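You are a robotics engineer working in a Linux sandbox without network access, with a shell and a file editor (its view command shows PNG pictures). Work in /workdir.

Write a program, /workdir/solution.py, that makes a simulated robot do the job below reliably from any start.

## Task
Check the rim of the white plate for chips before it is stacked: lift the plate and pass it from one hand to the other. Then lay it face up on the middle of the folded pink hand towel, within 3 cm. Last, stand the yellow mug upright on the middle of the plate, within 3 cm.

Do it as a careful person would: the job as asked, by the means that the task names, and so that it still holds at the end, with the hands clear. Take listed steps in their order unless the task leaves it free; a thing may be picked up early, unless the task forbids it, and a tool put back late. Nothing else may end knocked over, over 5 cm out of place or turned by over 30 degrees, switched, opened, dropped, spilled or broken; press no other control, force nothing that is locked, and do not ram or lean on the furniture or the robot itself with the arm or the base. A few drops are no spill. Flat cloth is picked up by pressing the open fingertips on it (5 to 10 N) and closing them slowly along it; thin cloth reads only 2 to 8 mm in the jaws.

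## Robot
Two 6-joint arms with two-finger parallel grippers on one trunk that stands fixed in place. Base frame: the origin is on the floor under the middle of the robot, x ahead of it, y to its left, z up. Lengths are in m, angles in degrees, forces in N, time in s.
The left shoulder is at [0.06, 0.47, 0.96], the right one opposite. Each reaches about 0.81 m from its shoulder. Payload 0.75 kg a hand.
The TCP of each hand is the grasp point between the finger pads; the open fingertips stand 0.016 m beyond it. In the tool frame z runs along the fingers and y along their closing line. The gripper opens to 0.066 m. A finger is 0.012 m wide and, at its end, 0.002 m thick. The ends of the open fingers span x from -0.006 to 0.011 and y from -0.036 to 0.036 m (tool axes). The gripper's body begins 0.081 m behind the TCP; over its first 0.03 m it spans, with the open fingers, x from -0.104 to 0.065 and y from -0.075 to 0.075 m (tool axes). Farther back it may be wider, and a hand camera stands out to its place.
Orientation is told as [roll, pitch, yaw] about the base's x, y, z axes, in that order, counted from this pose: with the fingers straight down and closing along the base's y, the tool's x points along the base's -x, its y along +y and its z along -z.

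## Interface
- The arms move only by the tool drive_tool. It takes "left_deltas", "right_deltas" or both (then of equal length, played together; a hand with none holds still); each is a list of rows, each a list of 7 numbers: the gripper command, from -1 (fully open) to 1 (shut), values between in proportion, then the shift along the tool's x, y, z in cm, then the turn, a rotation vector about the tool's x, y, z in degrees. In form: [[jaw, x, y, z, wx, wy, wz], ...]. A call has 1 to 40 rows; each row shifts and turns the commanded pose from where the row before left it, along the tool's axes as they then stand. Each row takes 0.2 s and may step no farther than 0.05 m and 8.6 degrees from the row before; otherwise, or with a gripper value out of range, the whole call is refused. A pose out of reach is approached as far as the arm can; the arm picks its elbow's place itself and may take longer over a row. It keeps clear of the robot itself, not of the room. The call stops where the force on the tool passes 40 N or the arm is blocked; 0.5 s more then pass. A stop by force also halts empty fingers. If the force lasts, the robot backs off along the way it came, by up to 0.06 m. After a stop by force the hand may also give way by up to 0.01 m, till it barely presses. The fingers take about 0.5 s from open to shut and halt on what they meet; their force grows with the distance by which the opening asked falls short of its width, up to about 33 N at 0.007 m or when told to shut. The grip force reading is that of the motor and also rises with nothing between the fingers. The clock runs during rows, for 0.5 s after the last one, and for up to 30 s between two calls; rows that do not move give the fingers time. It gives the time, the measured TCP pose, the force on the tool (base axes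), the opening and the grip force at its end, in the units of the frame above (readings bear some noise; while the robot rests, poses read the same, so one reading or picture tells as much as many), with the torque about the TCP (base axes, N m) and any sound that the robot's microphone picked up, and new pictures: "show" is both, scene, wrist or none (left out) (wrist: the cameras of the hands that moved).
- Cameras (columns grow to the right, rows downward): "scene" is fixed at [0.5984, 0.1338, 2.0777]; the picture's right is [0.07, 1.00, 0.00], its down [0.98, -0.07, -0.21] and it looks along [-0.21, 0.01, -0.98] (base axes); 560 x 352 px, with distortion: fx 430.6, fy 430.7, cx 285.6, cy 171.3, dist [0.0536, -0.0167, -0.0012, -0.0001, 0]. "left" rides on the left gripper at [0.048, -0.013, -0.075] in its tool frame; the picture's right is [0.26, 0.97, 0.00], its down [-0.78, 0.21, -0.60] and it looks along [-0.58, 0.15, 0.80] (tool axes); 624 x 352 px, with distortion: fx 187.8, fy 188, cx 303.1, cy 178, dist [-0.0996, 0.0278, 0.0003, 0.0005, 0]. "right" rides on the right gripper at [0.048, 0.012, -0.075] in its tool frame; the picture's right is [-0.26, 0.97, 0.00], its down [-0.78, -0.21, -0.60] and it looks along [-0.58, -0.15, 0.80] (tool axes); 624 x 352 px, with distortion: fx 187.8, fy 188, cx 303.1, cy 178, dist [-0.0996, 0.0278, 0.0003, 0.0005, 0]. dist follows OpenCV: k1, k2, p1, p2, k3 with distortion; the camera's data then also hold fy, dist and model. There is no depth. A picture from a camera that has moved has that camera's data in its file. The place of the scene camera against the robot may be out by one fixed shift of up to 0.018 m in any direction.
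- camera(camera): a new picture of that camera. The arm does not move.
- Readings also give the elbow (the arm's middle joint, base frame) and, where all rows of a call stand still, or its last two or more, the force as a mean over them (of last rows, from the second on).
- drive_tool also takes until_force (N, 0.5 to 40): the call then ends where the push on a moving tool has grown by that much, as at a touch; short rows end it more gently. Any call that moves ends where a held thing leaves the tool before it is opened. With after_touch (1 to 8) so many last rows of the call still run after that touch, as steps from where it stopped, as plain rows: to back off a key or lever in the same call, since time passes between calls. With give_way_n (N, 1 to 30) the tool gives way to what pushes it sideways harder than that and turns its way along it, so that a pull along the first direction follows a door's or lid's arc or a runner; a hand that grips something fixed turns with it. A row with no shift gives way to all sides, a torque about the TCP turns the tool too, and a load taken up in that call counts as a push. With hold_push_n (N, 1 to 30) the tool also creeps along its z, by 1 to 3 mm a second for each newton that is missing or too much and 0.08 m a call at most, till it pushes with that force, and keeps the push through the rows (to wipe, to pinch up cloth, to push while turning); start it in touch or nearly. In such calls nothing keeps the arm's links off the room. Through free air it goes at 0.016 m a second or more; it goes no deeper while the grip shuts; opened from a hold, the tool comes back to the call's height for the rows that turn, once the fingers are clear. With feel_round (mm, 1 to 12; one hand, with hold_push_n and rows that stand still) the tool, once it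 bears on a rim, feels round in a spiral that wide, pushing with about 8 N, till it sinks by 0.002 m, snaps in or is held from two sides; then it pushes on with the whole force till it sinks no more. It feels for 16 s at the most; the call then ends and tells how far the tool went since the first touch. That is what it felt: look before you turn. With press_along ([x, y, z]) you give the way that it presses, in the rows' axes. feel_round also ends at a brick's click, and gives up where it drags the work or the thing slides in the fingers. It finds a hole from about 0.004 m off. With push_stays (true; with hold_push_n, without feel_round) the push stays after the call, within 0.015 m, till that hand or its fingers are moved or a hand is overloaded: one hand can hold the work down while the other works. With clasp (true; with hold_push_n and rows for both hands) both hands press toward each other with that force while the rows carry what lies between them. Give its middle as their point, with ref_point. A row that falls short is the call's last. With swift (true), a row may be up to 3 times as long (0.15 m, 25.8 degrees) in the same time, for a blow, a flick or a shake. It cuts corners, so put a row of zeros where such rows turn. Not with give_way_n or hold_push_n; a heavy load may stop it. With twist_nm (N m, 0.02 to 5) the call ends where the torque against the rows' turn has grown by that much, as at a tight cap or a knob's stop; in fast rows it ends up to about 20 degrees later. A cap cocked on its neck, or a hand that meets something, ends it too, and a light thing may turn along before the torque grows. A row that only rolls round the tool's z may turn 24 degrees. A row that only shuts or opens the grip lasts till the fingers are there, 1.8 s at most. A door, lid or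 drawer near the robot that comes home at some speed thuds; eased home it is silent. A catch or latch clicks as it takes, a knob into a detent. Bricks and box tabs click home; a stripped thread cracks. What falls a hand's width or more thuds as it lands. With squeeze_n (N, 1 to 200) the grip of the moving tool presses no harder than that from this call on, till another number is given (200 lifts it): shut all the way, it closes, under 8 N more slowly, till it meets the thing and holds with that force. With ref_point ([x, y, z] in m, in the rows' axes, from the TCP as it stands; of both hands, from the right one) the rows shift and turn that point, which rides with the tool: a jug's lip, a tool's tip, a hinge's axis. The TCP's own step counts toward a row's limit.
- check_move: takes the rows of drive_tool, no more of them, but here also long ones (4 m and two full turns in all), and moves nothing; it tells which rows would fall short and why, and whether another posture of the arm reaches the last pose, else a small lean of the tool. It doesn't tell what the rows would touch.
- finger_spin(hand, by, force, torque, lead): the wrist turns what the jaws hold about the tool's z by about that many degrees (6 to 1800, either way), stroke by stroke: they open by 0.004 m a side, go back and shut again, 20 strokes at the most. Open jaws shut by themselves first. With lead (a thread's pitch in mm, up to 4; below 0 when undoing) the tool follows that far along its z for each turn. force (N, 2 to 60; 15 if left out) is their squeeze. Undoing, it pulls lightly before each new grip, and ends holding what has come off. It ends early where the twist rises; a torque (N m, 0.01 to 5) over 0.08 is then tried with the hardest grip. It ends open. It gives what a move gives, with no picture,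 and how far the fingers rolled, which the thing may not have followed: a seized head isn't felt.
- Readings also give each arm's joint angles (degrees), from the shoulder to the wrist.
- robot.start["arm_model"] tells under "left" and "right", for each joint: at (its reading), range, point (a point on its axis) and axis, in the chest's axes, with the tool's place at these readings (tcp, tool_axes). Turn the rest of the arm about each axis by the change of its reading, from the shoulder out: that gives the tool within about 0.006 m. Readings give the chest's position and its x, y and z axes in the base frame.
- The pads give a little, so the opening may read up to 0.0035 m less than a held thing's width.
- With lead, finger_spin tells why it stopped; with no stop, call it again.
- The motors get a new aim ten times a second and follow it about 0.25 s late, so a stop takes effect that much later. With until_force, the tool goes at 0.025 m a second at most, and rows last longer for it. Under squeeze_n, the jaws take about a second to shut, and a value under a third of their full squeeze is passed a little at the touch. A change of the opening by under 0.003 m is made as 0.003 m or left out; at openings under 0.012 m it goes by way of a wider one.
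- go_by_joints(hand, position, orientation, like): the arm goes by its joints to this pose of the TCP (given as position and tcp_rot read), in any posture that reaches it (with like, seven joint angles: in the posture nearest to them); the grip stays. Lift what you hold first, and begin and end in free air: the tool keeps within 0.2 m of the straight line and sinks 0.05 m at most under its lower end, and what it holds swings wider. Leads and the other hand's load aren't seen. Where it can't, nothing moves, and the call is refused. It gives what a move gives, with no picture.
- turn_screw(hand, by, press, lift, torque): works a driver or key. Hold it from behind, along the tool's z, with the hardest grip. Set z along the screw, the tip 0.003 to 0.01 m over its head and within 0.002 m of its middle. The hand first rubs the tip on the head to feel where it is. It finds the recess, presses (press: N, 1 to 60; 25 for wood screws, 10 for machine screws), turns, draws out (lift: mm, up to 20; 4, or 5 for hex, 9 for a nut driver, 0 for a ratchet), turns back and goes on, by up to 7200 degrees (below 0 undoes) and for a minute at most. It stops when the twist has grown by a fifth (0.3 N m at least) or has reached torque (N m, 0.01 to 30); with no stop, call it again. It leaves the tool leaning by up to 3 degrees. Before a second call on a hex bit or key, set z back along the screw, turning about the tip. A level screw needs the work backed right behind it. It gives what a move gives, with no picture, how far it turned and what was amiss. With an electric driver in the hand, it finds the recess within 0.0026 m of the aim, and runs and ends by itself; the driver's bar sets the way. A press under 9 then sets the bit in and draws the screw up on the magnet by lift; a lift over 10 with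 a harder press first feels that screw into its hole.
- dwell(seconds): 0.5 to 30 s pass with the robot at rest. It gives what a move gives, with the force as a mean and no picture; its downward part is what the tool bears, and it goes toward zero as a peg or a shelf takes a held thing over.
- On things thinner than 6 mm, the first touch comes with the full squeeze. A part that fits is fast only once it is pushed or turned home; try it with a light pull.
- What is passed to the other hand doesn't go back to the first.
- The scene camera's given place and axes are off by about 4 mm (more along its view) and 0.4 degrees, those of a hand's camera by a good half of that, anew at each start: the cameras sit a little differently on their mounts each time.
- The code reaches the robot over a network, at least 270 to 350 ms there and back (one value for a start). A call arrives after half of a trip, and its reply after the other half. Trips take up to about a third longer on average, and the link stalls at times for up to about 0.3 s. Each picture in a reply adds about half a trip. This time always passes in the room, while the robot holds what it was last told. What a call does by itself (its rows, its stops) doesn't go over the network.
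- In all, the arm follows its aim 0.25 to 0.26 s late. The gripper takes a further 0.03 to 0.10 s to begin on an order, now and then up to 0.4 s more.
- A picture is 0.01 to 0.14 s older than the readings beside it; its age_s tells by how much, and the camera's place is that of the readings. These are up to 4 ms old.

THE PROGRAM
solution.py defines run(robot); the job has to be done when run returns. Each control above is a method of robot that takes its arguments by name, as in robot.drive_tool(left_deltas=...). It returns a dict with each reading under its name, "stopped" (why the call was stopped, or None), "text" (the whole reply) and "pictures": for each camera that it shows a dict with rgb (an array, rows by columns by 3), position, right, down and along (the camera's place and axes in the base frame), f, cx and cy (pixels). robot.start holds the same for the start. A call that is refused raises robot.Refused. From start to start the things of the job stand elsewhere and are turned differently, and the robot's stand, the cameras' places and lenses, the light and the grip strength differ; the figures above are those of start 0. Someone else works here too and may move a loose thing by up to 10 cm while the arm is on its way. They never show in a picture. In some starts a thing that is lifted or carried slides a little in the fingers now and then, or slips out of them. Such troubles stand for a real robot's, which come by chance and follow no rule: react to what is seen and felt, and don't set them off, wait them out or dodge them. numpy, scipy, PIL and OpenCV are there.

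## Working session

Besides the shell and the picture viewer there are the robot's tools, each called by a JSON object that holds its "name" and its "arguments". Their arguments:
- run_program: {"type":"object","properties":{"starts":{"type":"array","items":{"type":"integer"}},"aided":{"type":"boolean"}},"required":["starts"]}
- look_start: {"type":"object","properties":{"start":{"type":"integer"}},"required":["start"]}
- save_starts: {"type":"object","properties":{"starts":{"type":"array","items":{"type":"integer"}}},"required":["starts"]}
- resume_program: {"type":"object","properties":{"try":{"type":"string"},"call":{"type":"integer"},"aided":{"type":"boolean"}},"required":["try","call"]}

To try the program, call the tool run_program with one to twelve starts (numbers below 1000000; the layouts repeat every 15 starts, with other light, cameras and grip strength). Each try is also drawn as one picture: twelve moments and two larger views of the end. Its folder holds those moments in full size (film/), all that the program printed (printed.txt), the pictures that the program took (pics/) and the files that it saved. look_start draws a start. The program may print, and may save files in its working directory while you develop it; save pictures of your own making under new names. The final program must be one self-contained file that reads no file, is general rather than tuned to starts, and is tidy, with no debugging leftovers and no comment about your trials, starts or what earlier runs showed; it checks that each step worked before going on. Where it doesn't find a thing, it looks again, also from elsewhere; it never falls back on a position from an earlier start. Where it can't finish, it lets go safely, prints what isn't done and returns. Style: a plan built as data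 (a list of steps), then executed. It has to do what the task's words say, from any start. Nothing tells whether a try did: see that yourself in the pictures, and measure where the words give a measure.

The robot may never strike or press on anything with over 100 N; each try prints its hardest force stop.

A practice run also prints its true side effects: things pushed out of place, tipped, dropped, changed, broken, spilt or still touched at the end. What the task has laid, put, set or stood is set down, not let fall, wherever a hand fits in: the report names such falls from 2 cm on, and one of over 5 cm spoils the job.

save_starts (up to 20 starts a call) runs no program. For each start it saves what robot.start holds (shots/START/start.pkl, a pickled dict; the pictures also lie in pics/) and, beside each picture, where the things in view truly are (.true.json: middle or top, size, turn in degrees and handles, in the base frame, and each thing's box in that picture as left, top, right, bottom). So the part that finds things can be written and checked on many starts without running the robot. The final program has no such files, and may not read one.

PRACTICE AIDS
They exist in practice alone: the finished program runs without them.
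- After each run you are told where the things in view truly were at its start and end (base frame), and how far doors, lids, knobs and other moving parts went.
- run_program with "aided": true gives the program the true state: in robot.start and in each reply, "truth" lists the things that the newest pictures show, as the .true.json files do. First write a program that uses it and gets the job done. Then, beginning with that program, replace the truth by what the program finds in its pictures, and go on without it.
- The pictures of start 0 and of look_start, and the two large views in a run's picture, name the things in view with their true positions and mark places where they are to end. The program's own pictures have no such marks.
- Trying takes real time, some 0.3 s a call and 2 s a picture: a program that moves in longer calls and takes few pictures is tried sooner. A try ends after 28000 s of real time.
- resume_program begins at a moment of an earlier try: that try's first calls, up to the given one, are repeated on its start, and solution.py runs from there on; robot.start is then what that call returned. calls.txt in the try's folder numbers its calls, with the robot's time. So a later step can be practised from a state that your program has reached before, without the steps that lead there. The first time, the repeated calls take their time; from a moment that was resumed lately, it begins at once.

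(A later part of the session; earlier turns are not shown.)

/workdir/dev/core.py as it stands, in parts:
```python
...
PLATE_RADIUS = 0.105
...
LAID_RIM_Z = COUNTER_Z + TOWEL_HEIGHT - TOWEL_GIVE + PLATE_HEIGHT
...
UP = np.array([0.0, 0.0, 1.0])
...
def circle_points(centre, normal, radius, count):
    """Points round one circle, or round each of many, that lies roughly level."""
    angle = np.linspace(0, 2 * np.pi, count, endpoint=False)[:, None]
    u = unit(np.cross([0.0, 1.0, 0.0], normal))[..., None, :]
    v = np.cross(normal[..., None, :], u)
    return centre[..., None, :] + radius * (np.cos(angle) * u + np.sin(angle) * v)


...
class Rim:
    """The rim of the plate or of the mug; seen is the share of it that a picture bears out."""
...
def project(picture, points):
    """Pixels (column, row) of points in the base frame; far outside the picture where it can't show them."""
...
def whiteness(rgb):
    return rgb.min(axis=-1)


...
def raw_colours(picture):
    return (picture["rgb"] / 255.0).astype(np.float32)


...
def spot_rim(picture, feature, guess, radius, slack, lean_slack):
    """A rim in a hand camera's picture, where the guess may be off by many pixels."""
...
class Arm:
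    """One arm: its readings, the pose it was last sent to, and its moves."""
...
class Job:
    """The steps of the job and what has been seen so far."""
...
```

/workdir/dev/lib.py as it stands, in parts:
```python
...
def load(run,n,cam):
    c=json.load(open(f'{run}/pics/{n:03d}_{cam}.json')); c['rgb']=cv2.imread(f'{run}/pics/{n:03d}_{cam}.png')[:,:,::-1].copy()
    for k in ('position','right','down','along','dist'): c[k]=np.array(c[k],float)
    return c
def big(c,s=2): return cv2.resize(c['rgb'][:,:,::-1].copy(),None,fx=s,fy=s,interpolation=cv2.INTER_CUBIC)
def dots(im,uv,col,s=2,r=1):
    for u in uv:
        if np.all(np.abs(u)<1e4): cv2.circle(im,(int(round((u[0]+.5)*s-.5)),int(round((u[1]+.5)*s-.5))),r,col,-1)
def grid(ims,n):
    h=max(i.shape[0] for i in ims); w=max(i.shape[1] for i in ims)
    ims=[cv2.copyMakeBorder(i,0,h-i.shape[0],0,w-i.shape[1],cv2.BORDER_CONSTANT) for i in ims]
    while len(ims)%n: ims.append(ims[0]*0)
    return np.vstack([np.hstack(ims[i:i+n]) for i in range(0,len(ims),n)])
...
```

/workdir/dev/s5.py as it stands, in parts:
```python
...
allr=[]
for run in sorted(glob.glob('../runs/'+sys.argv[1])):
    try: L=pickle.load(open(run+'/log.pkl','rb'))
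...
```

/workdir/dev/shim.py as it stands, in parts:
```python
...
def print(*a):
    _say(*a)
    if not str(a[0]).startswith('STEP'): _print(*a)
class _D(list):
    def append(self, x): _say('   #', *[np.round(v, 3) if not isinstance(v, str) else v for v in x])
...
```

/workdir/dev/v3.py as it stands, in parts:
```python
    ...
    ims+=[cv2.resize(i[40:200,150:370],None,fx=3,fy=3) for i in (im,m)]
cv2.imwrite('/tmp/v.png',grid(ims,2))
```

View /workdir/runs/021_start123/film.png

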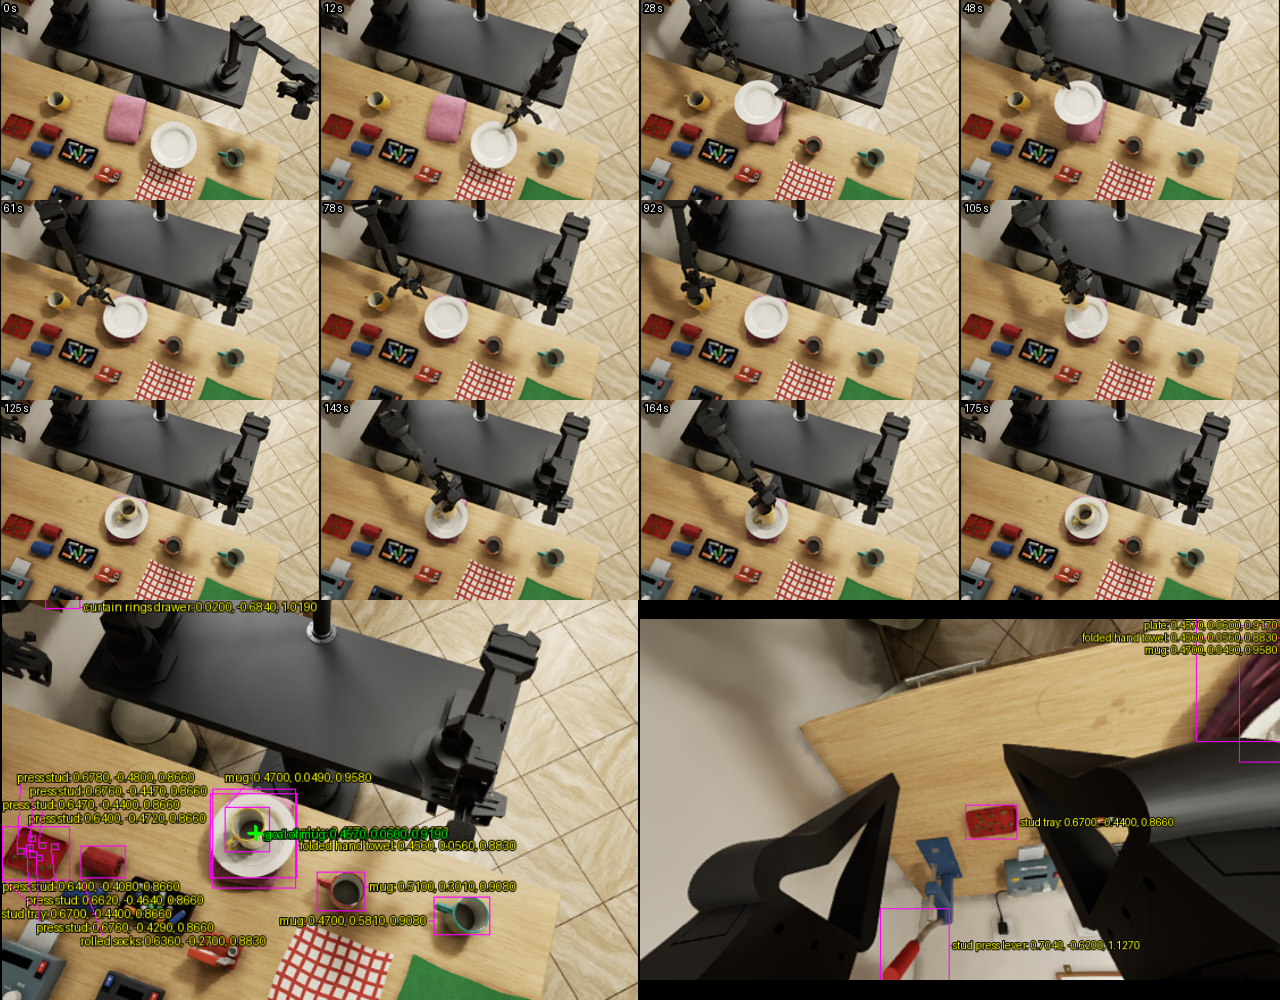

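{"name": "run_program", "arguments": {"starts": [124,125,126,1207,2408,3609,4810,6011,7212,8413,9614,10802]}}

```text
start 124: the program ran to its end; ended at 215 s after 142 calls; force stops 0; side effects: none; picture: runs/022_start124/film.png
truly, at the start (base frame, m): plate middle [0.46, 0.22, 0.967], turned -90.0 degrees; folded hand towel middle [0.396, -0.128, 0.888], turned 84.0 degrees; mug middle [0.51, -0.53, 0.908], turned -90.0 degrees; mug middle [0.46, 0.201, 0.908], turned -90.0 degrees
truly, at the end (base frame, m): plate middle [0.404, -0.123, 0.918], turned -126.0 degrees; folded hand towel middle [0.396, -0.128, 0.883], turned 84.0 degrees; mug middle [0.409, -0.129, 0.958], turned -56.0 degrees; mug middle [0.42, 0.481, 0.908], turned -90.0 degrees; rolled socks middle [0.585, -0.37, 0.883]; mug middle [0.46, 0.201, 0.908], turned -90.0 degrees; stud tray middle [0.62, -0.54, 0.866], turned -90.0 degrees; stud press lever middle [0.654, -0.72, 1.127], turned to -0.0 degrees (shut 0.0, open 28.0); rolled socks middle [0.675, -0.37, 0.886]; rubber feet drawer middle [0.57, -0.805, 1.311], slid to 0.0 (shut 0.0, open 0.105); rechargeable battery middle [0.608, -0.24, 0.871], turned -174.0 degrees
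truly, parts that move: left bench drawer slides from 0 (shut) to 328 (open) mm: 0 at the start, 0 to 0 on the way, 0 at the end; battery tester contact arm turns from 0 (shut) to 95 (open) degrees: 95 at the start, 95 to 95 on the way, 95 at the end; battery tester test button slides from 0 (shut) to 2 (open) mm: -0 at the start, -0 to -0 on the way, -0 at the end; middle bench drawer slides from 0 (shut) to 328 (open) mm: 0 at the start, 0 to 0 on the way, 0 at the end; stud press lever turns from 0 (shut) to 28 (open) degrees: -0 at the start, -0 to -0 on the way, -0 at the end; stud press ram slides from 0 (shut) to 46 (open) mm: -0 at the start, -0 to -0 on the way, -0 at the end; rubber feet drawer slides from 0 (shut) to 105 (open) mm: 0 at the start, 0 to 0 on the way, 0 at the end
fetch the mug: the right hand's camera doesn't show the mug's rim
fetch the mug: the mug slid in the fingers
fetch the mug: the mug slid in the fingers
The plate lies 1.0 cm from the towel's middle, the mug stands 0.9 cm from the plate's middle.
Done.

start 125: the program ran to its end; ended at 125 s after 92 calls; force stops 0; side effects: none; picture: runs/022_start125/film.png
truly, at the start (base frame, m): plate middle [0.51, 0.27, 0.967], turned -90.0 degrees; folded hand towel middle [0.478, -0.077, 0.888], turned 121.0 degrees; mug middle [0.38, -0.408, 0.908], turned -90.0 degrees; mug middle [0.47, 0.531, 0.908], turned -90.0 degrees
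truly, at the end (base frame, m): plate middle [0.475, -0.07, 0.916], turned -120.0 degrees; folded hand towel middle [0.478, -0.077, 0.882], turned 121.0 degrees; mug middle [0.473, -0.073, 0.957], turned -75.0 degrees; mug middle [0.47, 0.531, 0.908], turned -90.0 degrees; mug middle [0.51, 0.251, 0.908], turned -90.0 degrees; press stud middle [0.64, -0.458, 0.866], turned -90.0 degrees; press stud middle [0.64, -0.522, 0.866], turned -90.0 degrees; press stud middle [0.647, -0.49, 0.866], turned -90.0 degrees; stud press lever middle [0.704, -0.67, 1.127], turned to -0.0 degrees (shut 0.0, open 28.0); rolled socks middle [0.635, -0.32, 0.883]; press stud middle [0.662, -0.514, 0.866], turned -90.0 degrees; stud tray middle [0.67, -0.49, 0.866], turned -90.0 degrees; press stud middle [0.676, -0.479, 0.866], turned -90.0 degrees; press stud middle [0.676, -0.497, 0.866], turned -90.0 degrees; press stud middle [0.677, -0.53, 0.866], turned -90.0 degrees
truly, parts that move: left bench drawer slides from 0 (shut) to 328 (open) mm: 0 at the start, 0 to 0 on the way, 0 at the end; battery tester contact arm turns from 0 (shut) to 95 (open) degrees: 95 at the start, 95 to 95 on the way, 95 at the end; battery tester test button slides from 0 (shut) to 2 (open) mm: -0 at the start, -0 to -0 on the way, -0 at the end; middle bench drawer slides from 0 (shut) to 328 (open) mm: 0 at the start, 0 to 0 on the way, 0 at the end; right bench drawer slides from 0 (shut) to 328 (open) mm: 0 at the start, 0 to 0 on the way, 0 at the end; stud press lever turns from 0 (shut) to 28 (open) degrees: -0 at the start, -0 to -0 on the way, -0 at the end
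The plate lies 0.6 cm from the towel's middle, the mug stands 1.2 cm from the plate's middle.
Done.

start 126: the program ran to its end; ended at 118 s after 81 calls; force stops 0; side effects: none; picture: runs/022_start126/film.png
truly, at the start (base frame, m): plate middle [0.46, 0.27, 0.967], turned -90.0 degrees; folded hand towel middle [0.39, -0.029, 0.888], turned -110.0 degrees; mug middle [0.51, -0.45, 0.908], turned -90.0 degrees; mug middle [0.46, 0.251, 0.908], turned -90.0 degrees; rechargeable battery middle [0.613, -0.106, 0.871], turned 17.0 degrees
truly, at the end (base frame, m): plate middle [0.39, -0.025, 0.918], turned -112.0 degrees; folded hand towel middle [0.39, -0.029, 0.883], turned -110.0 degrees; mug middle [0.398, -0.034, 0.958], turned -46.0 degrees; mug middle [0.42, 0.531, 0.908], turned -90.0 degrees; mug middle [0.46, 0.251, 0.908], turned -90.0 degrees; press stud middle [0.59, -0.458, 0.866], turned -90.0 degrees; stud press lever middle [0.654, -0.67, 1.127], turned to -0.0 degrees (shut 0.0, open 28.0); press stud middle [0.59, -0.522, 0.866], turned -90.0 degrees; press stud middle [0.597, -0.49, 0.866], turned -90.0 degrees; rolled socks middle [0.585, -0.32, 0.883]; press stud middle [0.612, -0.514, 0.866], turned -90.0 degrees; stud tray middle [0.62, -0.49, 0.866], turned -90.0 degrees; press stud middle [0.626, -0.479, 0.866], turned -90.0 degrees; press stud middle [0.626, -0.497, 0.866], turned -90.0 degrees; press stud middle [0.627, -0.53, 0.866], turned -90.0 degrees; press stud middle [0.64, -0.443, 0.866], turned -90.0 degrees
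truly, parts that move: left bench drawer slides from 0 (shut) to 328 (open) mm: 0 at the start, 0 to 0 on the way, 0 at the end; battery tester contact arm turns from 0 (shut) to 95 (open) degrees: 95 at the start, 95 to 95 on the way, 95 at the end; battery tester test button slides from 0 (shut) to 2 (open) mm: -0 at the start, -0 to -0 on the way, -0 at the end; middle bench drawer slides from 0 (shut) to 328 (open) mm: 0 at the start, 0 to 0 on the way, 0 at the end; stud press lever turns from 0 (shut) to 28 (open) degrees: -0 at the start, -0 to -0 on the way, -0 at the end
The plate lies 0.5 cm from the towel's middle, the mug stands 0.9 cm from the plate's middle.
Done.

start 1207: the program ran to its end; ended at 125 s after 89 calls; force stops 0; side effects: none; picture: runs/022_start1207/film.png
truly, at the start (base frame, m): plate middle [0.51, 0.27, 0.967], turned -90.0 degrees; folded hand towel middle [0.483, -0.125, 0.888], turned -5.0 degrees; mug middle [0.382, -0.433, 0.908], turned -90.0 degrees; mug middle [0.51, 0.251, 0.908], turned -90.0 degrees
truly, at the end (base frame, m): plate middle [0.483, -0.119, 0.918], turned -147.0 degrees; folded hand towel middle [0.483, -0.125, 0.883], turned -5.0 degrees; mug middle [0.489, -0.132, 0.958], turned -65.0 degrees; mug middle [0.47, 0.531, 0.908], turned -90.0 degrees; mug middle [0.51, 0.251, 0.908], turned -90.0 degrees; press stud middle [0.64, -0.458, 0.866], turned -90.0 degrees; press stud middle [0.64, -0.522, 0.866], turned -90.0 degrees; press stud middle [0.647, -0.49, 0.866], turned -90.0 degrees; stud press lever middle [0.704, -0.67, 1.127], turned to -0.0 degrees (shut 0.0, open 28.0); rolled socks middle [0.635, -0.32, 0.883]; press stud middle [0.662, -0.514, 0.866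], turned -90.0 degrees; stud tray middle [0.67, -0.49, 0.866], turned -90.0 degrees; press stud middle [0.676, -0.479, 0.866], turned -90.0 degrees; press stud middle [0.676, -0.497, 0.866], turned -90.0 degrees; press stud middle [0.677, -0.53, 0.866], turned -90.0 degrees
truly, parts that move: left bench drawer slides from 0 (shut) to 328 (open) mm: 0 at the start, 0 to 0 on the way, 0 at the end; battery tester contact arm turns from 0 (shut) to 95 (open) degrees: 95 at the start, 95 to 95 on the way, 95 at the end; battery tester test button slides from 0 (shut) to 2 (open) mm: -0 at the start, -0 to -0 on the way, -0 at the end; middle bench drawer slides from 0 (shut) to 328 (open) mm: 0 at the start, 0 to 0 on the way, 0 at the end; right bench drawer slides from 0 (shut) to 328 (open) mm: 0 at the start, 0 to 0 on the way, 0 at the end; stud press lever turns from 0 (shut) to 28 (open) degrees: -0 at the start, -0 to -0 on the way, -0 at the end
The plate lies 0.4 cm from the towel's middle, the mug stands 1.5 cm from the plate's middle.
Done.

start 2408: the program ran to its end; ended at 148 s after 102 calls; force stops 0; side effects: none; picture: runs/022_start2408/film.png
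truly, at the start (base frame, m): plate middle [0.51, 0.27, 0.967], turned -90.0 degrees; folded hand towel middle [0.439, -0.129, 0.888], turned 97.0 degrees; mug middle [0.507, -0.383, 0.908], turned -90.0 degrees; mug middle [0.47, 0.531, 0.908], turned -90.0 degrees
truly, at the end (base frame, m): plate middle [0.438, -0.113, 0.917], turned -118.0 degrees; folded hand towel middle [0.44, -0.129, 0.882], turned 97.0 degrees; mug middle [0.451, -0.126, 0.957], turned -56.0 degrees; mug middle [0.47, 0.531, 0.908], turned -90.0 degrees; mug middle [0.51, 0.251, 0.908], turned -90.0 degrees; thimbles drawer middle [0.02, -0.734, 1.103], slid to 0.0 (shut 0.0, open 0.117); grey thread drawer middle [0.02, -0.734, 1.187], slid to 0.0 (shut 0.0, open 0.117); stud press lever middle [0.704, -0.67, 1.127], turned to -0.0 degrees (shut 0.0, open 28.0); rolled socks middle [0.636, -0.32, 0.883]; curtain rings drawer middle [0.02, -0.734, 1.019], slid to 0.0 (shut 0.0, open 0.117); stud tray middle [0.67, -0.49, 0.866], turned -90.0 degrees
truly, parts that move: left bench drawer slides from 0 (shut) to 328 (open) mm: 0 at the start, 0 to 0 on the way, 0 at the end; battery tester contact arm turns from 0 (shut) to 95 (open) degrees: 95 at the start, 95 to 95 on the way, 95 at the end; battery tester test button slides from 0 (shut) to 2 (open) mm: -0 at the start, -0 to -0 on the way, -0 at the end; middle bench drawer slides from 0 (shut) to 328 (open) mm: 0 at the start, 0 to 0 on the way, 0 at the end; right bench drawer slides from 0 (shut) to 328 (open) mm: 0 at the start, 0 to 0 on the way, 0 at the end; thimbles drawer slides from 0 (shut) to 117 (open) mm: 0 at the start, 0 to 0 on the way, 0 at the end; grey thread drawer slides from 0 (shut) to 117 (open) mm: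 0 at the start, 0 to 0 on the way, 0 at the end; curtain rings drawer slides from 0 (shut) to 117 (open) mm: 0 at the start, 0 to 0 on the way, 0 at the end
fetch the mug: the right hand's camera doesn't show the mug's rim
The plate lies 1.2 cm from the towel's middle, the mug stands 2.1 cm from the plate's middle.
Done.

start 3609: the program ran to its end; ended at 118 s after 84 calls; force stops 0; side effects: none; picture: runs/022_start3609/film.png
truly, at the start (base frame, m): plate middle [0.56, 0.32, 0.967], turned -90.0 degrees; folded hand towel middle [0.522, -0.04, 0.888], turned -41.0 degrees; mug middle [0.486, -0.39, 0.908], turned -90.0 degrees; grey thread drawer middle [0.07, -0.684, 1.187], slid to 0.0 (shut 0.0, open 0.117); white buttons drawer middle [0.07, -0.684, 1.271], slid to 0.0 (shut 0.0, open 0.117); curtain rings drawer middle [0.07, -0.684, 1.019], slid to 0.0 (shut 0.0, open 0.117); mug middle [0.52, 0.581, 0.908], turned -90.0 degrees; pink thread drawer middle [-0.03, -0.684, 1.187], slid to 0.0 (shut 0.0, open 0.117); chalk drawer middle [-0.03, -0.684, 1.103], slid to 0.0 (shut 0.0, open 0.117); black buttons drawer middle [-0.03, -0.684, 1.271], slid to 0.0 (shut 0.0, open 0.117); toggles drawer middle [-0.03, -0.684, 1.019], slid to 0.0 (shut 0.0, open 0.117)
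truly, at the end (base frame, m): plate middle [0.527, -0.036, 0.918], turned -122.0 degrees; folded hand towel middle [0.522, -0.04, 0.883], turned -41.0 degrees; mug middle [0.532, -0.052, 0.959], turned -56.0 degrees; mug middle [0.52, 0.581, 0.908], turned -90.0 degrees; thimbles drawer middle [0.07, -0.684, 1.103], slid to 0.0 (shut 0.0, open 0.117); grey thread drawer middle [0.07, -0.684, 1.187], slid to 0.0 (shut 0.0, open 0.117); curtain rings drawer middle [0.07, -0.684, 1.019], slid to 0.0 (shut 0.0, open 0.117); white buttons drawer middle [0.07, -0.684, 1.271], slid to 0.0 (shut 0.0, open 0.117); mug middle [0.56, 0.301, 0.908], turned -90.0 degrees; chalk drawer middle [-0.03, -0.684, 1.103], slid to 0.0 (shut 0.0, open 0.117); pink thread drawer middle [-0.03, -0.684, 1.187], slid to 0.0 (shut 0.0, open 0.117); toggles drawer middle [-0.03, -0.684, 1.019], slid to 0.0 (shut 0.0, open 0.117); black buttons drawer middle [-0.03, -0.684, 1.271], slid to 0.0 (shut 0.0, open 0.117); stud press lever middle [0.754, -0.62, 1.127], turned to -0.0 degrees (shut 0.0, open 28.0)
truly, parts that move: grey thread drawer slides from 0 (shut) to 117 (open) mm: 0 at the start, 0 to 0 on the way, 0 at the end; white buttons drawer slides from 0 (shut) to 117 (open) mm: 0 at the start, 0 to 0 on the way, 0 at the end; curtain rings drawer slides from 0 (shut) to 117 (open) mm: 0 at the start, 0 to 0 on the way, 0 at the end; pink thread drawer slides from 0 (shut) to 117 (open) mm: 0 at the start, 0 to 0 on the way, 0 at the end; chalk drawer slides from 0 (shut) to 117 (open) mm: 0 at the start, 0 to 0 on the way, 0 at the end; black buttons drawer slides from 0 (shut) to 117 (open) mm: 0 at the start, 0 to 0 on the way, 0 at the end; toggles drawer slides from 0 (shut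) to 117 (open) mm: 0 at the start, 0 to 0 on the way, 0 at the end; left bench drawer slides from 0 (shut) to 328 (open) mm: 0 at the start, 0 to 0 on the way, 0 at the end
The plate lies 0.6 cm from the towel's middle, the mug stands 1.4 cm from the plate's middle.
Done.

start 4810: the program ran to its end; ended at 218 s after 152 calls; force stops 0; side effects: none; picture: runs/022_start4810/film.png
truly, at the start (base frame, m): plate middle [0.51, 0.27, 0.967], turned -90.0 degrees; folded hand towel middle [0.448, -0.01, 0.888], turned 24.0 degrees; mug middle [0.452, -0.255, 0.908], turned -90.0 degrees; mug middle [0.51, 0.251, 0.908], turned -90.0 degrees
truly, at the end (base frame, m): plate middle [0.454, 0.003, 0.917], turned -126.0 degrees; folded hand towel middle [0.451, -0.004, 0.882], turned 25.0 degrees; mug middle [0.454, 0.017, 0.958], turned 53.0 degrees; mug middle [0.47, 0.531, 0.908], turned -90.0 degrees; mug middle [0.51, 0.251, 0.908], turned -90.0 degrees; press stud middle [0.64, -0.458, 0.866], turned -90.0 degrees; press stud middle [0.64, -0.522, 0.866], turned -90.0 degrees; press stud middle [0.647, -0.49, 0.866], turned -90.0 degrees; stud press lever middle [0.704, -0.67, 1.127], turned to -0.0 degrees (shut 0.0, open 28.0); rolled socks middle [0.636, -0.32, 0.883]; press stud middle [0.662, -0.514, 0.866], turned -90.0 degrees; stud tray middle [0.67, -0.49, 0.866], turned -90.0 degrees; press stud middle [0.676, -0.479, 0.866], turned -90.0 degrees; press stud middle [0.676, -0.497, 0.866], turned -90.0 degrees; press stud middle [0.678, -0.53, 0.866], turned -90.0 degrees
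truly, parts that move: left bench drawer slides from 0 (shut) to 328 (open) mm: 0 at the start, 0 to 0 on the way, 0 at the end; battery tester contact arm turns from 0 (shut) to 95 (open) degrees: 95 at the start, 95 to 95 on the way, 95 at the end; battery tester test button slides from 0 (shut) to 2 (open) mm: -0 at the start, -0 to -0 on the way, -0 at the end; middle bench drawer slides from 0 (shut) to 328 (open) mm: 0 at the start, 0 to 0 on the way, 0 at the end; stud press lever turns from 0 (shut) to 28 (open) degrees: -0 at the start, -0 to -0 on the way, -0 at the end
The plate lies 1.5 cm from the towel's middle, the mug stands 3.1 cm from the plate's middle.
stand the mug on the plate: the mug stands off the plate's middle
The plate lies 1.5 cm from the towel's middle, the mug stands 2.9 cm from the plate's middle.
stand the mug on the plate: the mug stands off the plate's middle
The plate lies 1.5 cm from the towel's middle, the mug stands 1.2 cm from the plate's middle.
Done.

start 6011: the program ran to its end; ended at 119 s after 86 calls; force stops 0; side effects: none; picture: runs/022_start6011/film.png
truly, at the start (base frame, m): plate middle [0.46, 0.27, 0.967], turned -90.0 degrees; folded hand towel middle [0.42, 0.022, 0.888], turned 79.0 degrees; mug middle [0.329, -0.281, 0.908], turned -90.0 degrees; mug middle [0.46, 0.251, 0.908], turned -90.0 degrees; stud press lever middle [0.654, -0.67, 1.127], turned to -0.0 degrees (shut 0.0, open 28.0); press stud middle [0.59, -0.458, 0.866], turned -90.0 degrees; rolled socks middle [0.586, -0.32, 0.883]; stud tray middle [0.62, -0.49, 0.866], turned -90.0 degrees; mug middle [0.42, 0.531, 0.908], turned -90.0 degrees; press stud middle [0.64, -0.443, 0.866], turned -90.0 degrees
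truly, at the end (base frame, m): plate middle [0.423, 0.019, 0.917], turned -145.0 degrees; folded hand towel middle [0.42, 0.022, 0.883], turned 79.0 degrees; mug middle [0.431, 0.012, 0.958], turned -60.0 degrees; mug middle [0.42, 0.531, 0.908], turned -90.0 degrees; mug middle [0.46, 0.251, 0.908], turned -90.0 degrees; press stud middle [0.59, -0.458, 0.866], turned -90.0 degrees; stud press lever middle [0.654, -0.67, 1.127], turned to -0.0 degrees (shut 0.0, open 28.0); rolled socks middle [0.586, -0.32, 0.883]; stud tray middle [0.62, -0.49, 0.866], turned -90.0 degrees; press stud middle [0.64, -0.443, 0.866], turned -90.0 degrees; press stud middle [0.649, -0.462, 0.866], turned -90.0 degrees; left bench drawer middle [0.472, 0.474, 0.721], slid to 0.0 (shut 0.0, open 0.328); right bench drawer middle [0.472, -0.539, 0.721], slid to 0.0 (shut 0.0, open 0.328)
truly, parts that move: stud press lever turns from 0 (shut) to 28 (open) degrees: -0 at the start, -0 to -0 on the way, -0 at the end; left bench drawer slides from 0 (shut) to 328 (open) mm: 0 at the start, 0 to 0 on the way, 0 at the end; battery tester contact arm turns from 0 (shut) to 95 (open) degrees: 95 at the start, 95 to 95 on the way, 95 at the end; battery tester test button slides from 0 (shut) to 2 (open) mm: -0 at the start, -0 to -0 on the way, -0 at the end; middle bench drawer slides from 0 (shut) to 328 (open) mm: 0 at the start, 0 to 0 on the way, 0 at the end; right bench drawer slides from 0 (shut) to 328 (open) mm: 0 at the start, 0 to 0 on the way, 0 at the end
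The plate lies 0.6 cm from the towel's middle, the mug stands 1.0 cm from the plate's middle.
Done.

start 7212: the program ran to its end; ended at 166 s after 117 calls; force stops 0; side effects: none; picture: runs/022_start7212/film.png
truly, at the start (base frame, m): plate middle [0.51, 0.27, 0.967], turned -90.0 degrees; folded hand towel middle [0.47, -0.046, 0.888], turned 105.0 degrees; mug middle [0.456, -0.298, 0.908], turned -90.0 degrees
truly, at the end (base frame, m): plate middle [0.468, -0.04, 0.919], turned -123.0 degrees; folded hand towel middle [0.47, -0.046, 0.884], turned 105.0 degrees; mug middle [0.471, -0.057, 0.96], turned -84.0 degrees; mug middle [0.47, 0.531, 0.908], turned -90.0 degrees; mug middle [0.51, 0.251, 0.908], turned -90.0 degrees; stud press lever middle [0.704, -0.67, 1.127], turned to -0.0 degrees (shut 0.0, open 28.0); rolled socks middle [0.635, -0.32, 0.883]; curtain rings drawer middle [0.02, -0.734, 1.019], slid to 0.0 (shut 0.0, open 0.117); stud tray middle [0.67, -0.49, 0.866], turned -90.0 degrees
truly, parts that move: left bench drawer slides from 0 (shut) to 328 (open) mm: 0 at the start, 0 to 0 on the way, 0 at the end; battery tester contact arm turns from 0 (shut) to 95 (open) degrees: 95 at the start, 95 to 95 on the way, 95 at the end; battery tester test button slides from 0 (shut) to 2 (open) mm: -0 at the start, -0 to -0 on the way, -0 at the end; middle bench drawer slides from 0 (shut) to 328 (open) mm: 0 at the start, 0 to 0 on the way, 0 at the end; stud press lever turns from 0 (shut) to 28 (open) degrees: -0 at the start, -0 to -0 on the way, -0 at the end; curtain rings drawer slides from 0 (shut) to 117 (open) mm: 0 at the start, 0 to 0 on the way, 0 at the end; thimbles drawer slides from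 0 (shut) to 117 (open) mm: 0 at the start, 0 to 0 on the way, 0 at the end
fetch the mug: the mug slid in the fingers
The plate lies 0.5 cm from the towel's middle, the mug stands 1.5 cm from the plate's middle.
Done.

start 8413: the program ran to its end; ended at 176 s after 120 calls; force stops 0; side effects: none; picture: runs/022_start8413/film.png
truly, at the start (base frame, m): plate middle [0.56, 0.22, 0.967], turned -90.0 degrees; folded hand towel middle [0.459, -0.174, 0.888], turned 89.0 degrees; mug middle [0.494, -0.518, 0.908], turned -90.0 degrees; mug middle [0.52, 0.481, 0.908], turned -90.0 degrees
truly, at the end (base frame, m): plate middle [0.459, -0.161, 0.918], turned -107.0 degrees; folded hand towel middle [0.462, -0.172, 0.883], turned 90.0 degrees; mug middle [0.463, -0.167, 0.959], turned -64.0 degrees; mug middle [0.52, 0.481, 0.908], turned -90.0 degrees; mug middle [0.56, 0.201, 0.908], turned -90.0 degrees; curtain rings drawer middle [0.07, -0.784, 1.019], slid to 0.0 (shut 0.0, open 0.117)
truly, parts that move: left bench drawer slides from 0 (shut) to 328 (open) mm: 0 at the start, 0 to 0 on the way, 0 at the end; battery tester contact arm turns from 0 (shut) to 95 (open) degrees: 95 at the start, 95 to 95 on the way, 95 at the end; battery tester test button slides from 0 (shut) to 2 (open) mm: -0 at the start, -0 to -0 on the way, -0 at the end; middle bench drawer slides from 0 (shut) to 328 (open) mm: 0 at the start, 0 to 0 on the way, 0 at the end; curtain rings drawer slides from 0 (shut) to 117 (open) mm: 0 at the start, 0 to 0 on the way, 0 at the end; stud press lever turns from 0 (shut) to 28 (open) degrees: -0 at the start, -0 to -0 on the way, -0 at the end
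fetch the mug: the right hand's camera doesn't show the mug's rim
fetch the mug: the mug slid in the fingers
The plate lies 1.1 cm from the towel's middle, the mug stands 1.3 cm from the plate's middle.
Done.

start 9614: the program ran to its end; ended at 126 s after 88 calls; force stops 0; side effects: none; picture: runs/022_start9614/film.png
truly, at the start (base frame, m): plate middle [0.51, 0.22, 0.967], turned -90.0 degrees; folded hand towel middle [0.442, -0.012, 0.888], turned 158.0 degrees; mug middle [0.525, -0.552, 0.908], turned -90.0 degrees; mug middle [0.47, 0.481, 0.908], turned -90.0 degrees
truly, at the end (base frame, m): plate middle [0.441, -0.004, 0.918], turned -112.0 degrees; folded hand towel middle [0.443, -0.011, 0.883], turned 158.0 degrees; mug middle [0.442, -0.016, 0.959], turned -48.0 degrees; mug middle [0.47, 0.481, 0.908], turned -90.0 degrees; mug middle [0.51, 0.201, 0.908], turned -90.0 degrees; rolled socks middle [0.636, -0.37, 0.883]; stud tray middle [0.67, -0.54, 0.866], turned -90.0 degrees; stud press lever middle [0.704, -0.72, 1.127], turned to -0.0 degrees (shut 0.0, open 28.0); thimbles drawer middle [0.02, -0.784, 1.103], slid to 0.0 (shut 0.0, open 0.117); grey thread drawer middle [0.02, -0.784, 1.187], slid to 0.0 (shut 0.0, open 0.117)
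truly, parts that move: left bench drawer slides from 0 (shut) to 328 (open) mm: 0 at the start, 0 to 0 on the way, 0 at the end; battery tester contact arm turns from 0 (shut) to 95 (open) degrees: 95 at the start, 95 to 95 on the way, 95 at the end; battery tester test button slides from 0 (shut) to 2 (open) mm: -0 at the start, -0 to -0 on the way, -0 at the end; middle bench drawer slides from 0 (shut) to 328 (open) mm: 0 at the start, 0 to 0 on the way, 0 at the end; stud press lever turns from 0 (shut) to 28 (open) degrees: -0 at the start, -0 to -0 on the way, -0 at the end; stud press ram slides from 0 (shut) to 46 (open) mm: -0 at the start, -0 to -0 on the way, -0 at the end; grey thread drawer slides from 0 (shut) to 117 (open) mm: 0 at the start, 0 to 0 on the way, 0 at the end; thimbles drawer slides from 0 (shut) to 117 (open) mm: 0 at the start, 0 to 0 on the way, 0 at the end
The plate lies 0.9 cm from the towel's middle, the mug stands 1.1 cm from the plate's middle.
Done.

start 10802: the program ran to its end; ended at 141 s after 96 calls; force stops 0; side effects: none; picture: runs/022_start10802/film.png
truly, at the start (base frame, m): plate middle [0.46, 0.27, 0.967], turned -90.0 degrees; folded hand towel middle [0.456, -0.045, 0.888], turned 82.0 degrees; mug middle [0.319, -0.337, 0.908], turned -90.0 degrees; mug middle [0.46, 0.251, 0.908], turned -90.0 degrees; rechargeable battery middle [0.613, -0.106, 0.871], turned 17.0 degrees; rechargeable battery middle [0.608, -0.19, 0.871], turned -174.0 degrees
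truly, at the end (base frame, m): plate middle [0.457, -0.032, 0.918], turned -127.0 degrees; folded hand towel middle [0.457, -0.044, 0.883], turned 82.0 degrees; mug middle [0.454, -0.044, 0.958], turned -80.0 degrees; mug middle [0.42, 0.531, 0.908], turned -90.0 degrees; mug middle [0.46, 0.251, 0.908], turned -90.0 degrees; stud press lever middle [0.654, -0.67, 1.127], turned to -0.0 degrees (shut 0.0, open 28.0); press stud middle [0.59, -0.458, 0.866], turned -90.0 degrees; press stud middle [0.59, -0.522, 0.866], turned -90.0 degrees; rolled socks middle [0.585, -0.32, 0.883]; press stud middle [0.612, -0.514, 0.866], turned -90.0 degrees; stud tray middle [0.62, -0.49, 0.866], turned -90.0 degrees; press stud middle [0.626, -0.479, 0.866], turned -90.0 degrees; press stud middle [0.626, -0.497, 0.866], turned -90.0 degrees; press stud middle [0.64, -0.443, 0.866], turned -90.0 degrees; press stud middle [0.639, -0.515, 0.866], turned -90.0 degrees; press stud middle [0.649, -0.462, 0.866], turned -90.0 degrees
truly, parts that move: left bench drawer slides from 0 (shut) to 328 (open) mm: 0 at the start, 0 to 0 on the way, 0 at the end; battery tester contact arm turns from 0 (shut) to 95 (open) degrees: 95 at the start, 95 to 95 on the way, 95 at the end; battery tester test button slides from 0 (shut) to 2 (open) mm: -0 at the start, -0 to -0 on the way, -0 at the end; middle bench drawer slides from 0 (shut) to 328 (open) mm: 0 at the start, 0 to 0 on the way, 0 at the end; stud press lever turns from 0 (shut) to 28 (open) degrees: -0 at the start, -0 to -0 on the way, -0 at the end
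fetch the mug: the right hand's camera doesn't show the mug's rim
The plate lies 1.0 cm from the towel's middle, the mug stands 1.1 cm from the plate's middle.
Done.
```

View /workdir/runs/022_start4810/film.png

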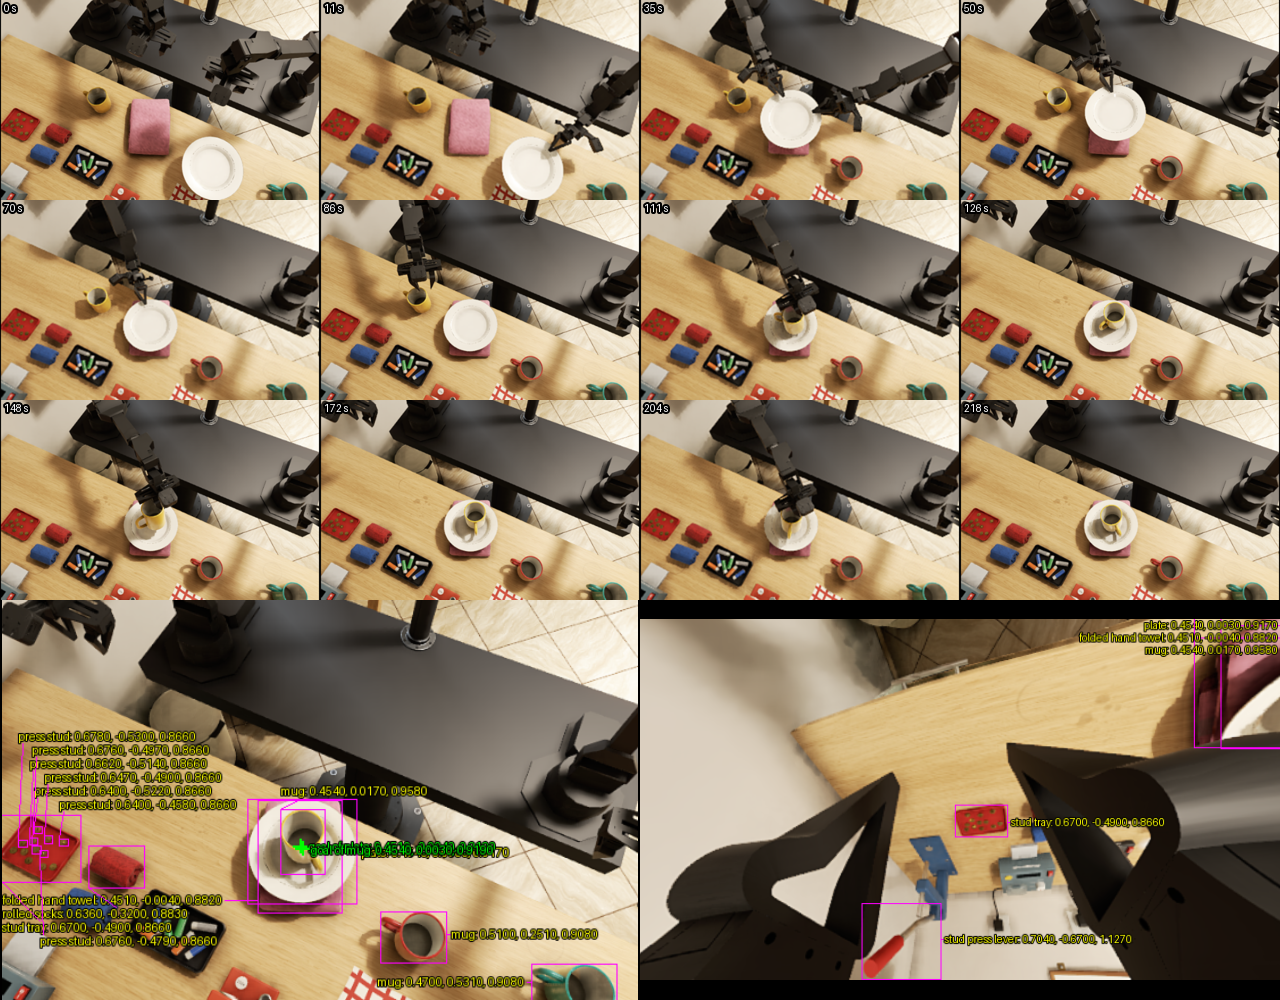

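```bash
cd /workdir; cp solution.py dev/final_v1.py; ls runs/022_start4810/pics | grep png | tr '\n' ' '; echo; ls runs/021_start123/pics | grep png | tr '\n' ' '; echo; sed -n 58,64p runs/022_start4810/calls.txt | cut -c1-200; grep -l -i -E "thud|heard" runs/02[12]_*/calls.txt
```

```text
000_left.png 000_right.png 000_scene.png 001_scene.png 002_scene.png 004_scene.png 005_left.png 007_left.png 011_left.png 019_scene.png 021_scene.png 022_right.png 024_right.png 028_right.png 036_scene.png 038_scene.png 040_scene.png 064_scene.png 065_scene.png 068_scene.png 069_right.png 071_right.png 079_right.png 080_scene.png 083_right.png 101_scene.png 102_scene.png 105_scene.png 108_scene.png 109_right.png 111_right.png 118_right.png 119_scene.png 122_right.png 137_scene.png 138_scene.png 141_scene.png 144_scene.png 145_right.png 147_right.png 154_right.png 155_scene.png 158_right.png 173_scene.png 174_scene.png 
000_left.png 000_right.png 000_scene.png 001_scene.png 002_scene.png 004_scene.png 005_left.png 007_left.png 011_left.png 019_scene.png 021_scene.png 022_right.png 024_right.png 028_right.png 036_scene.png 038_scene.png 040_scene.png 062_scene.png 063_scene.png 066_scene.png 067_right.png 069_right.png 076_right.png 077_scene.png 080_right.png 097_scene.png 098_scene.png 101_scene.png 104_scene.png 105_right.png 107_right.png 112_right.png 113_scene.png 116_right.png 135_scene.png 136_scene.png 
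58 85.9 s camera
59 86.7 s camera
60 88.4 s drive_tool
61 89.0 s camera
62 91.5 s drive_tool
63 92.6 s drive_tool
64 94.3 s drive_tool
```

```bash
cd /workdir/dev && python - <<'E'
from lib import *
import core; from core import *
core.DBG=[]
ims=[]
for run,n,P in (('022_start4810',71,None),('022_start4810',79,None),('022_start4810',83,(.454,.003)),('022_start4810',111,None),('022_start4810',118,None),('022_start4810',122,(.454,.003)),('022_start4810',154,None),('022_start4810',158,(.454,.003)),('021_start123',80,(.457,.06))):
    p=load('../runs/'+run,n,'right'); im=big(p,1.3)
    if P:
        g=Rim(np.r_[P,LAID_RIM_Z],UP); f=spot_rim(p,whiteness(raw_colours(p)),g,PLATE_RADIUS,0.012,2.5)
        print(run,n,np.round((f.centre-g.centre)*1e3),np.degrees(f.normal[:2]).round(1),round(f.seen,2))
        dots(im,project(p,circle_points(f.centre,f.normal,PLATE_RADIUS,120)),(0,0,255),1.3,1)
    im=im[:380,100:700].copy(); cv2.putText(im,f'{run[-9:]}:{n}',(5,15),0,0.5,(0,0,255),1); ims.append(im)
cv2.imwrite('/tmp/v.png',grid(ims,3))
E
```

```text
022_start4810 83 [-6. -3. -5.] [ 2.9 -2.6] 0.39
022_start4810 122 [-6. -2. -4.] [ 3.  -1.9] 0.39
022_start4810 158 [-7. -2. -5.] [ 3.9 -1.8] 0.41
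021_start123 80 [-2. -1. -6.] [-0.9 -1.1] 0.36
```

View /tmp/v.png

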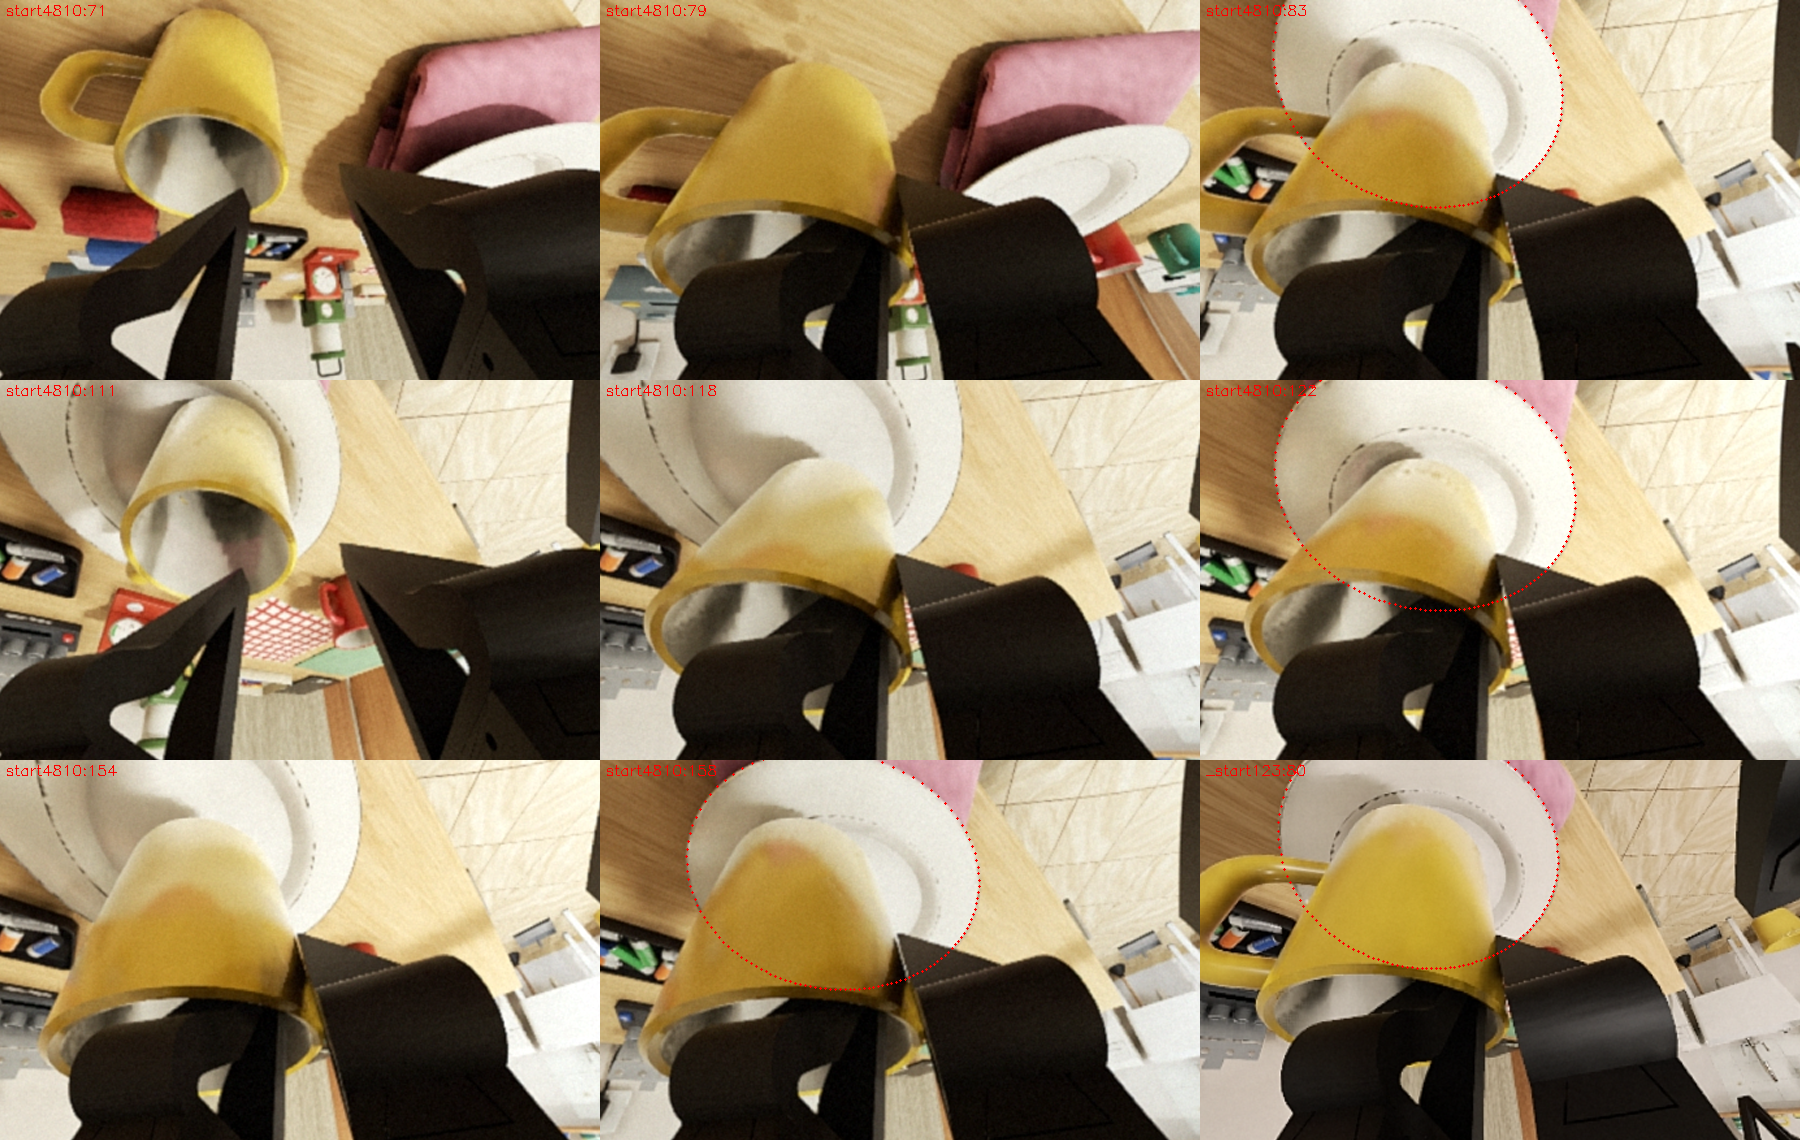

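```bash
cd /workdir/dev && cat > watch.py <<'E'

_drive = Arm.drive
_W = {'on': False}
def drive(self, rows):
    r = _drive(self, rows)
    if _W['on']: self.robot.camera(camera='right')
    return r
Arm.drive = drive
_sp = Job.spot_plate
def spot_plate(self, *a):
    _W['on'] = self.plate_laid
    return _sp(self, *a)
Job.spot_plate = spot_plate
_in = Job.inspect
def inspect(self):
    _W['on'] = False
    try: _in(self)
    except Trouble as t: print(t)
    self.mug_stood = True
Job.inspect = inspect
E
cat core.py shim.py watch.py > ../solution.py
```

```text
(no output)
```

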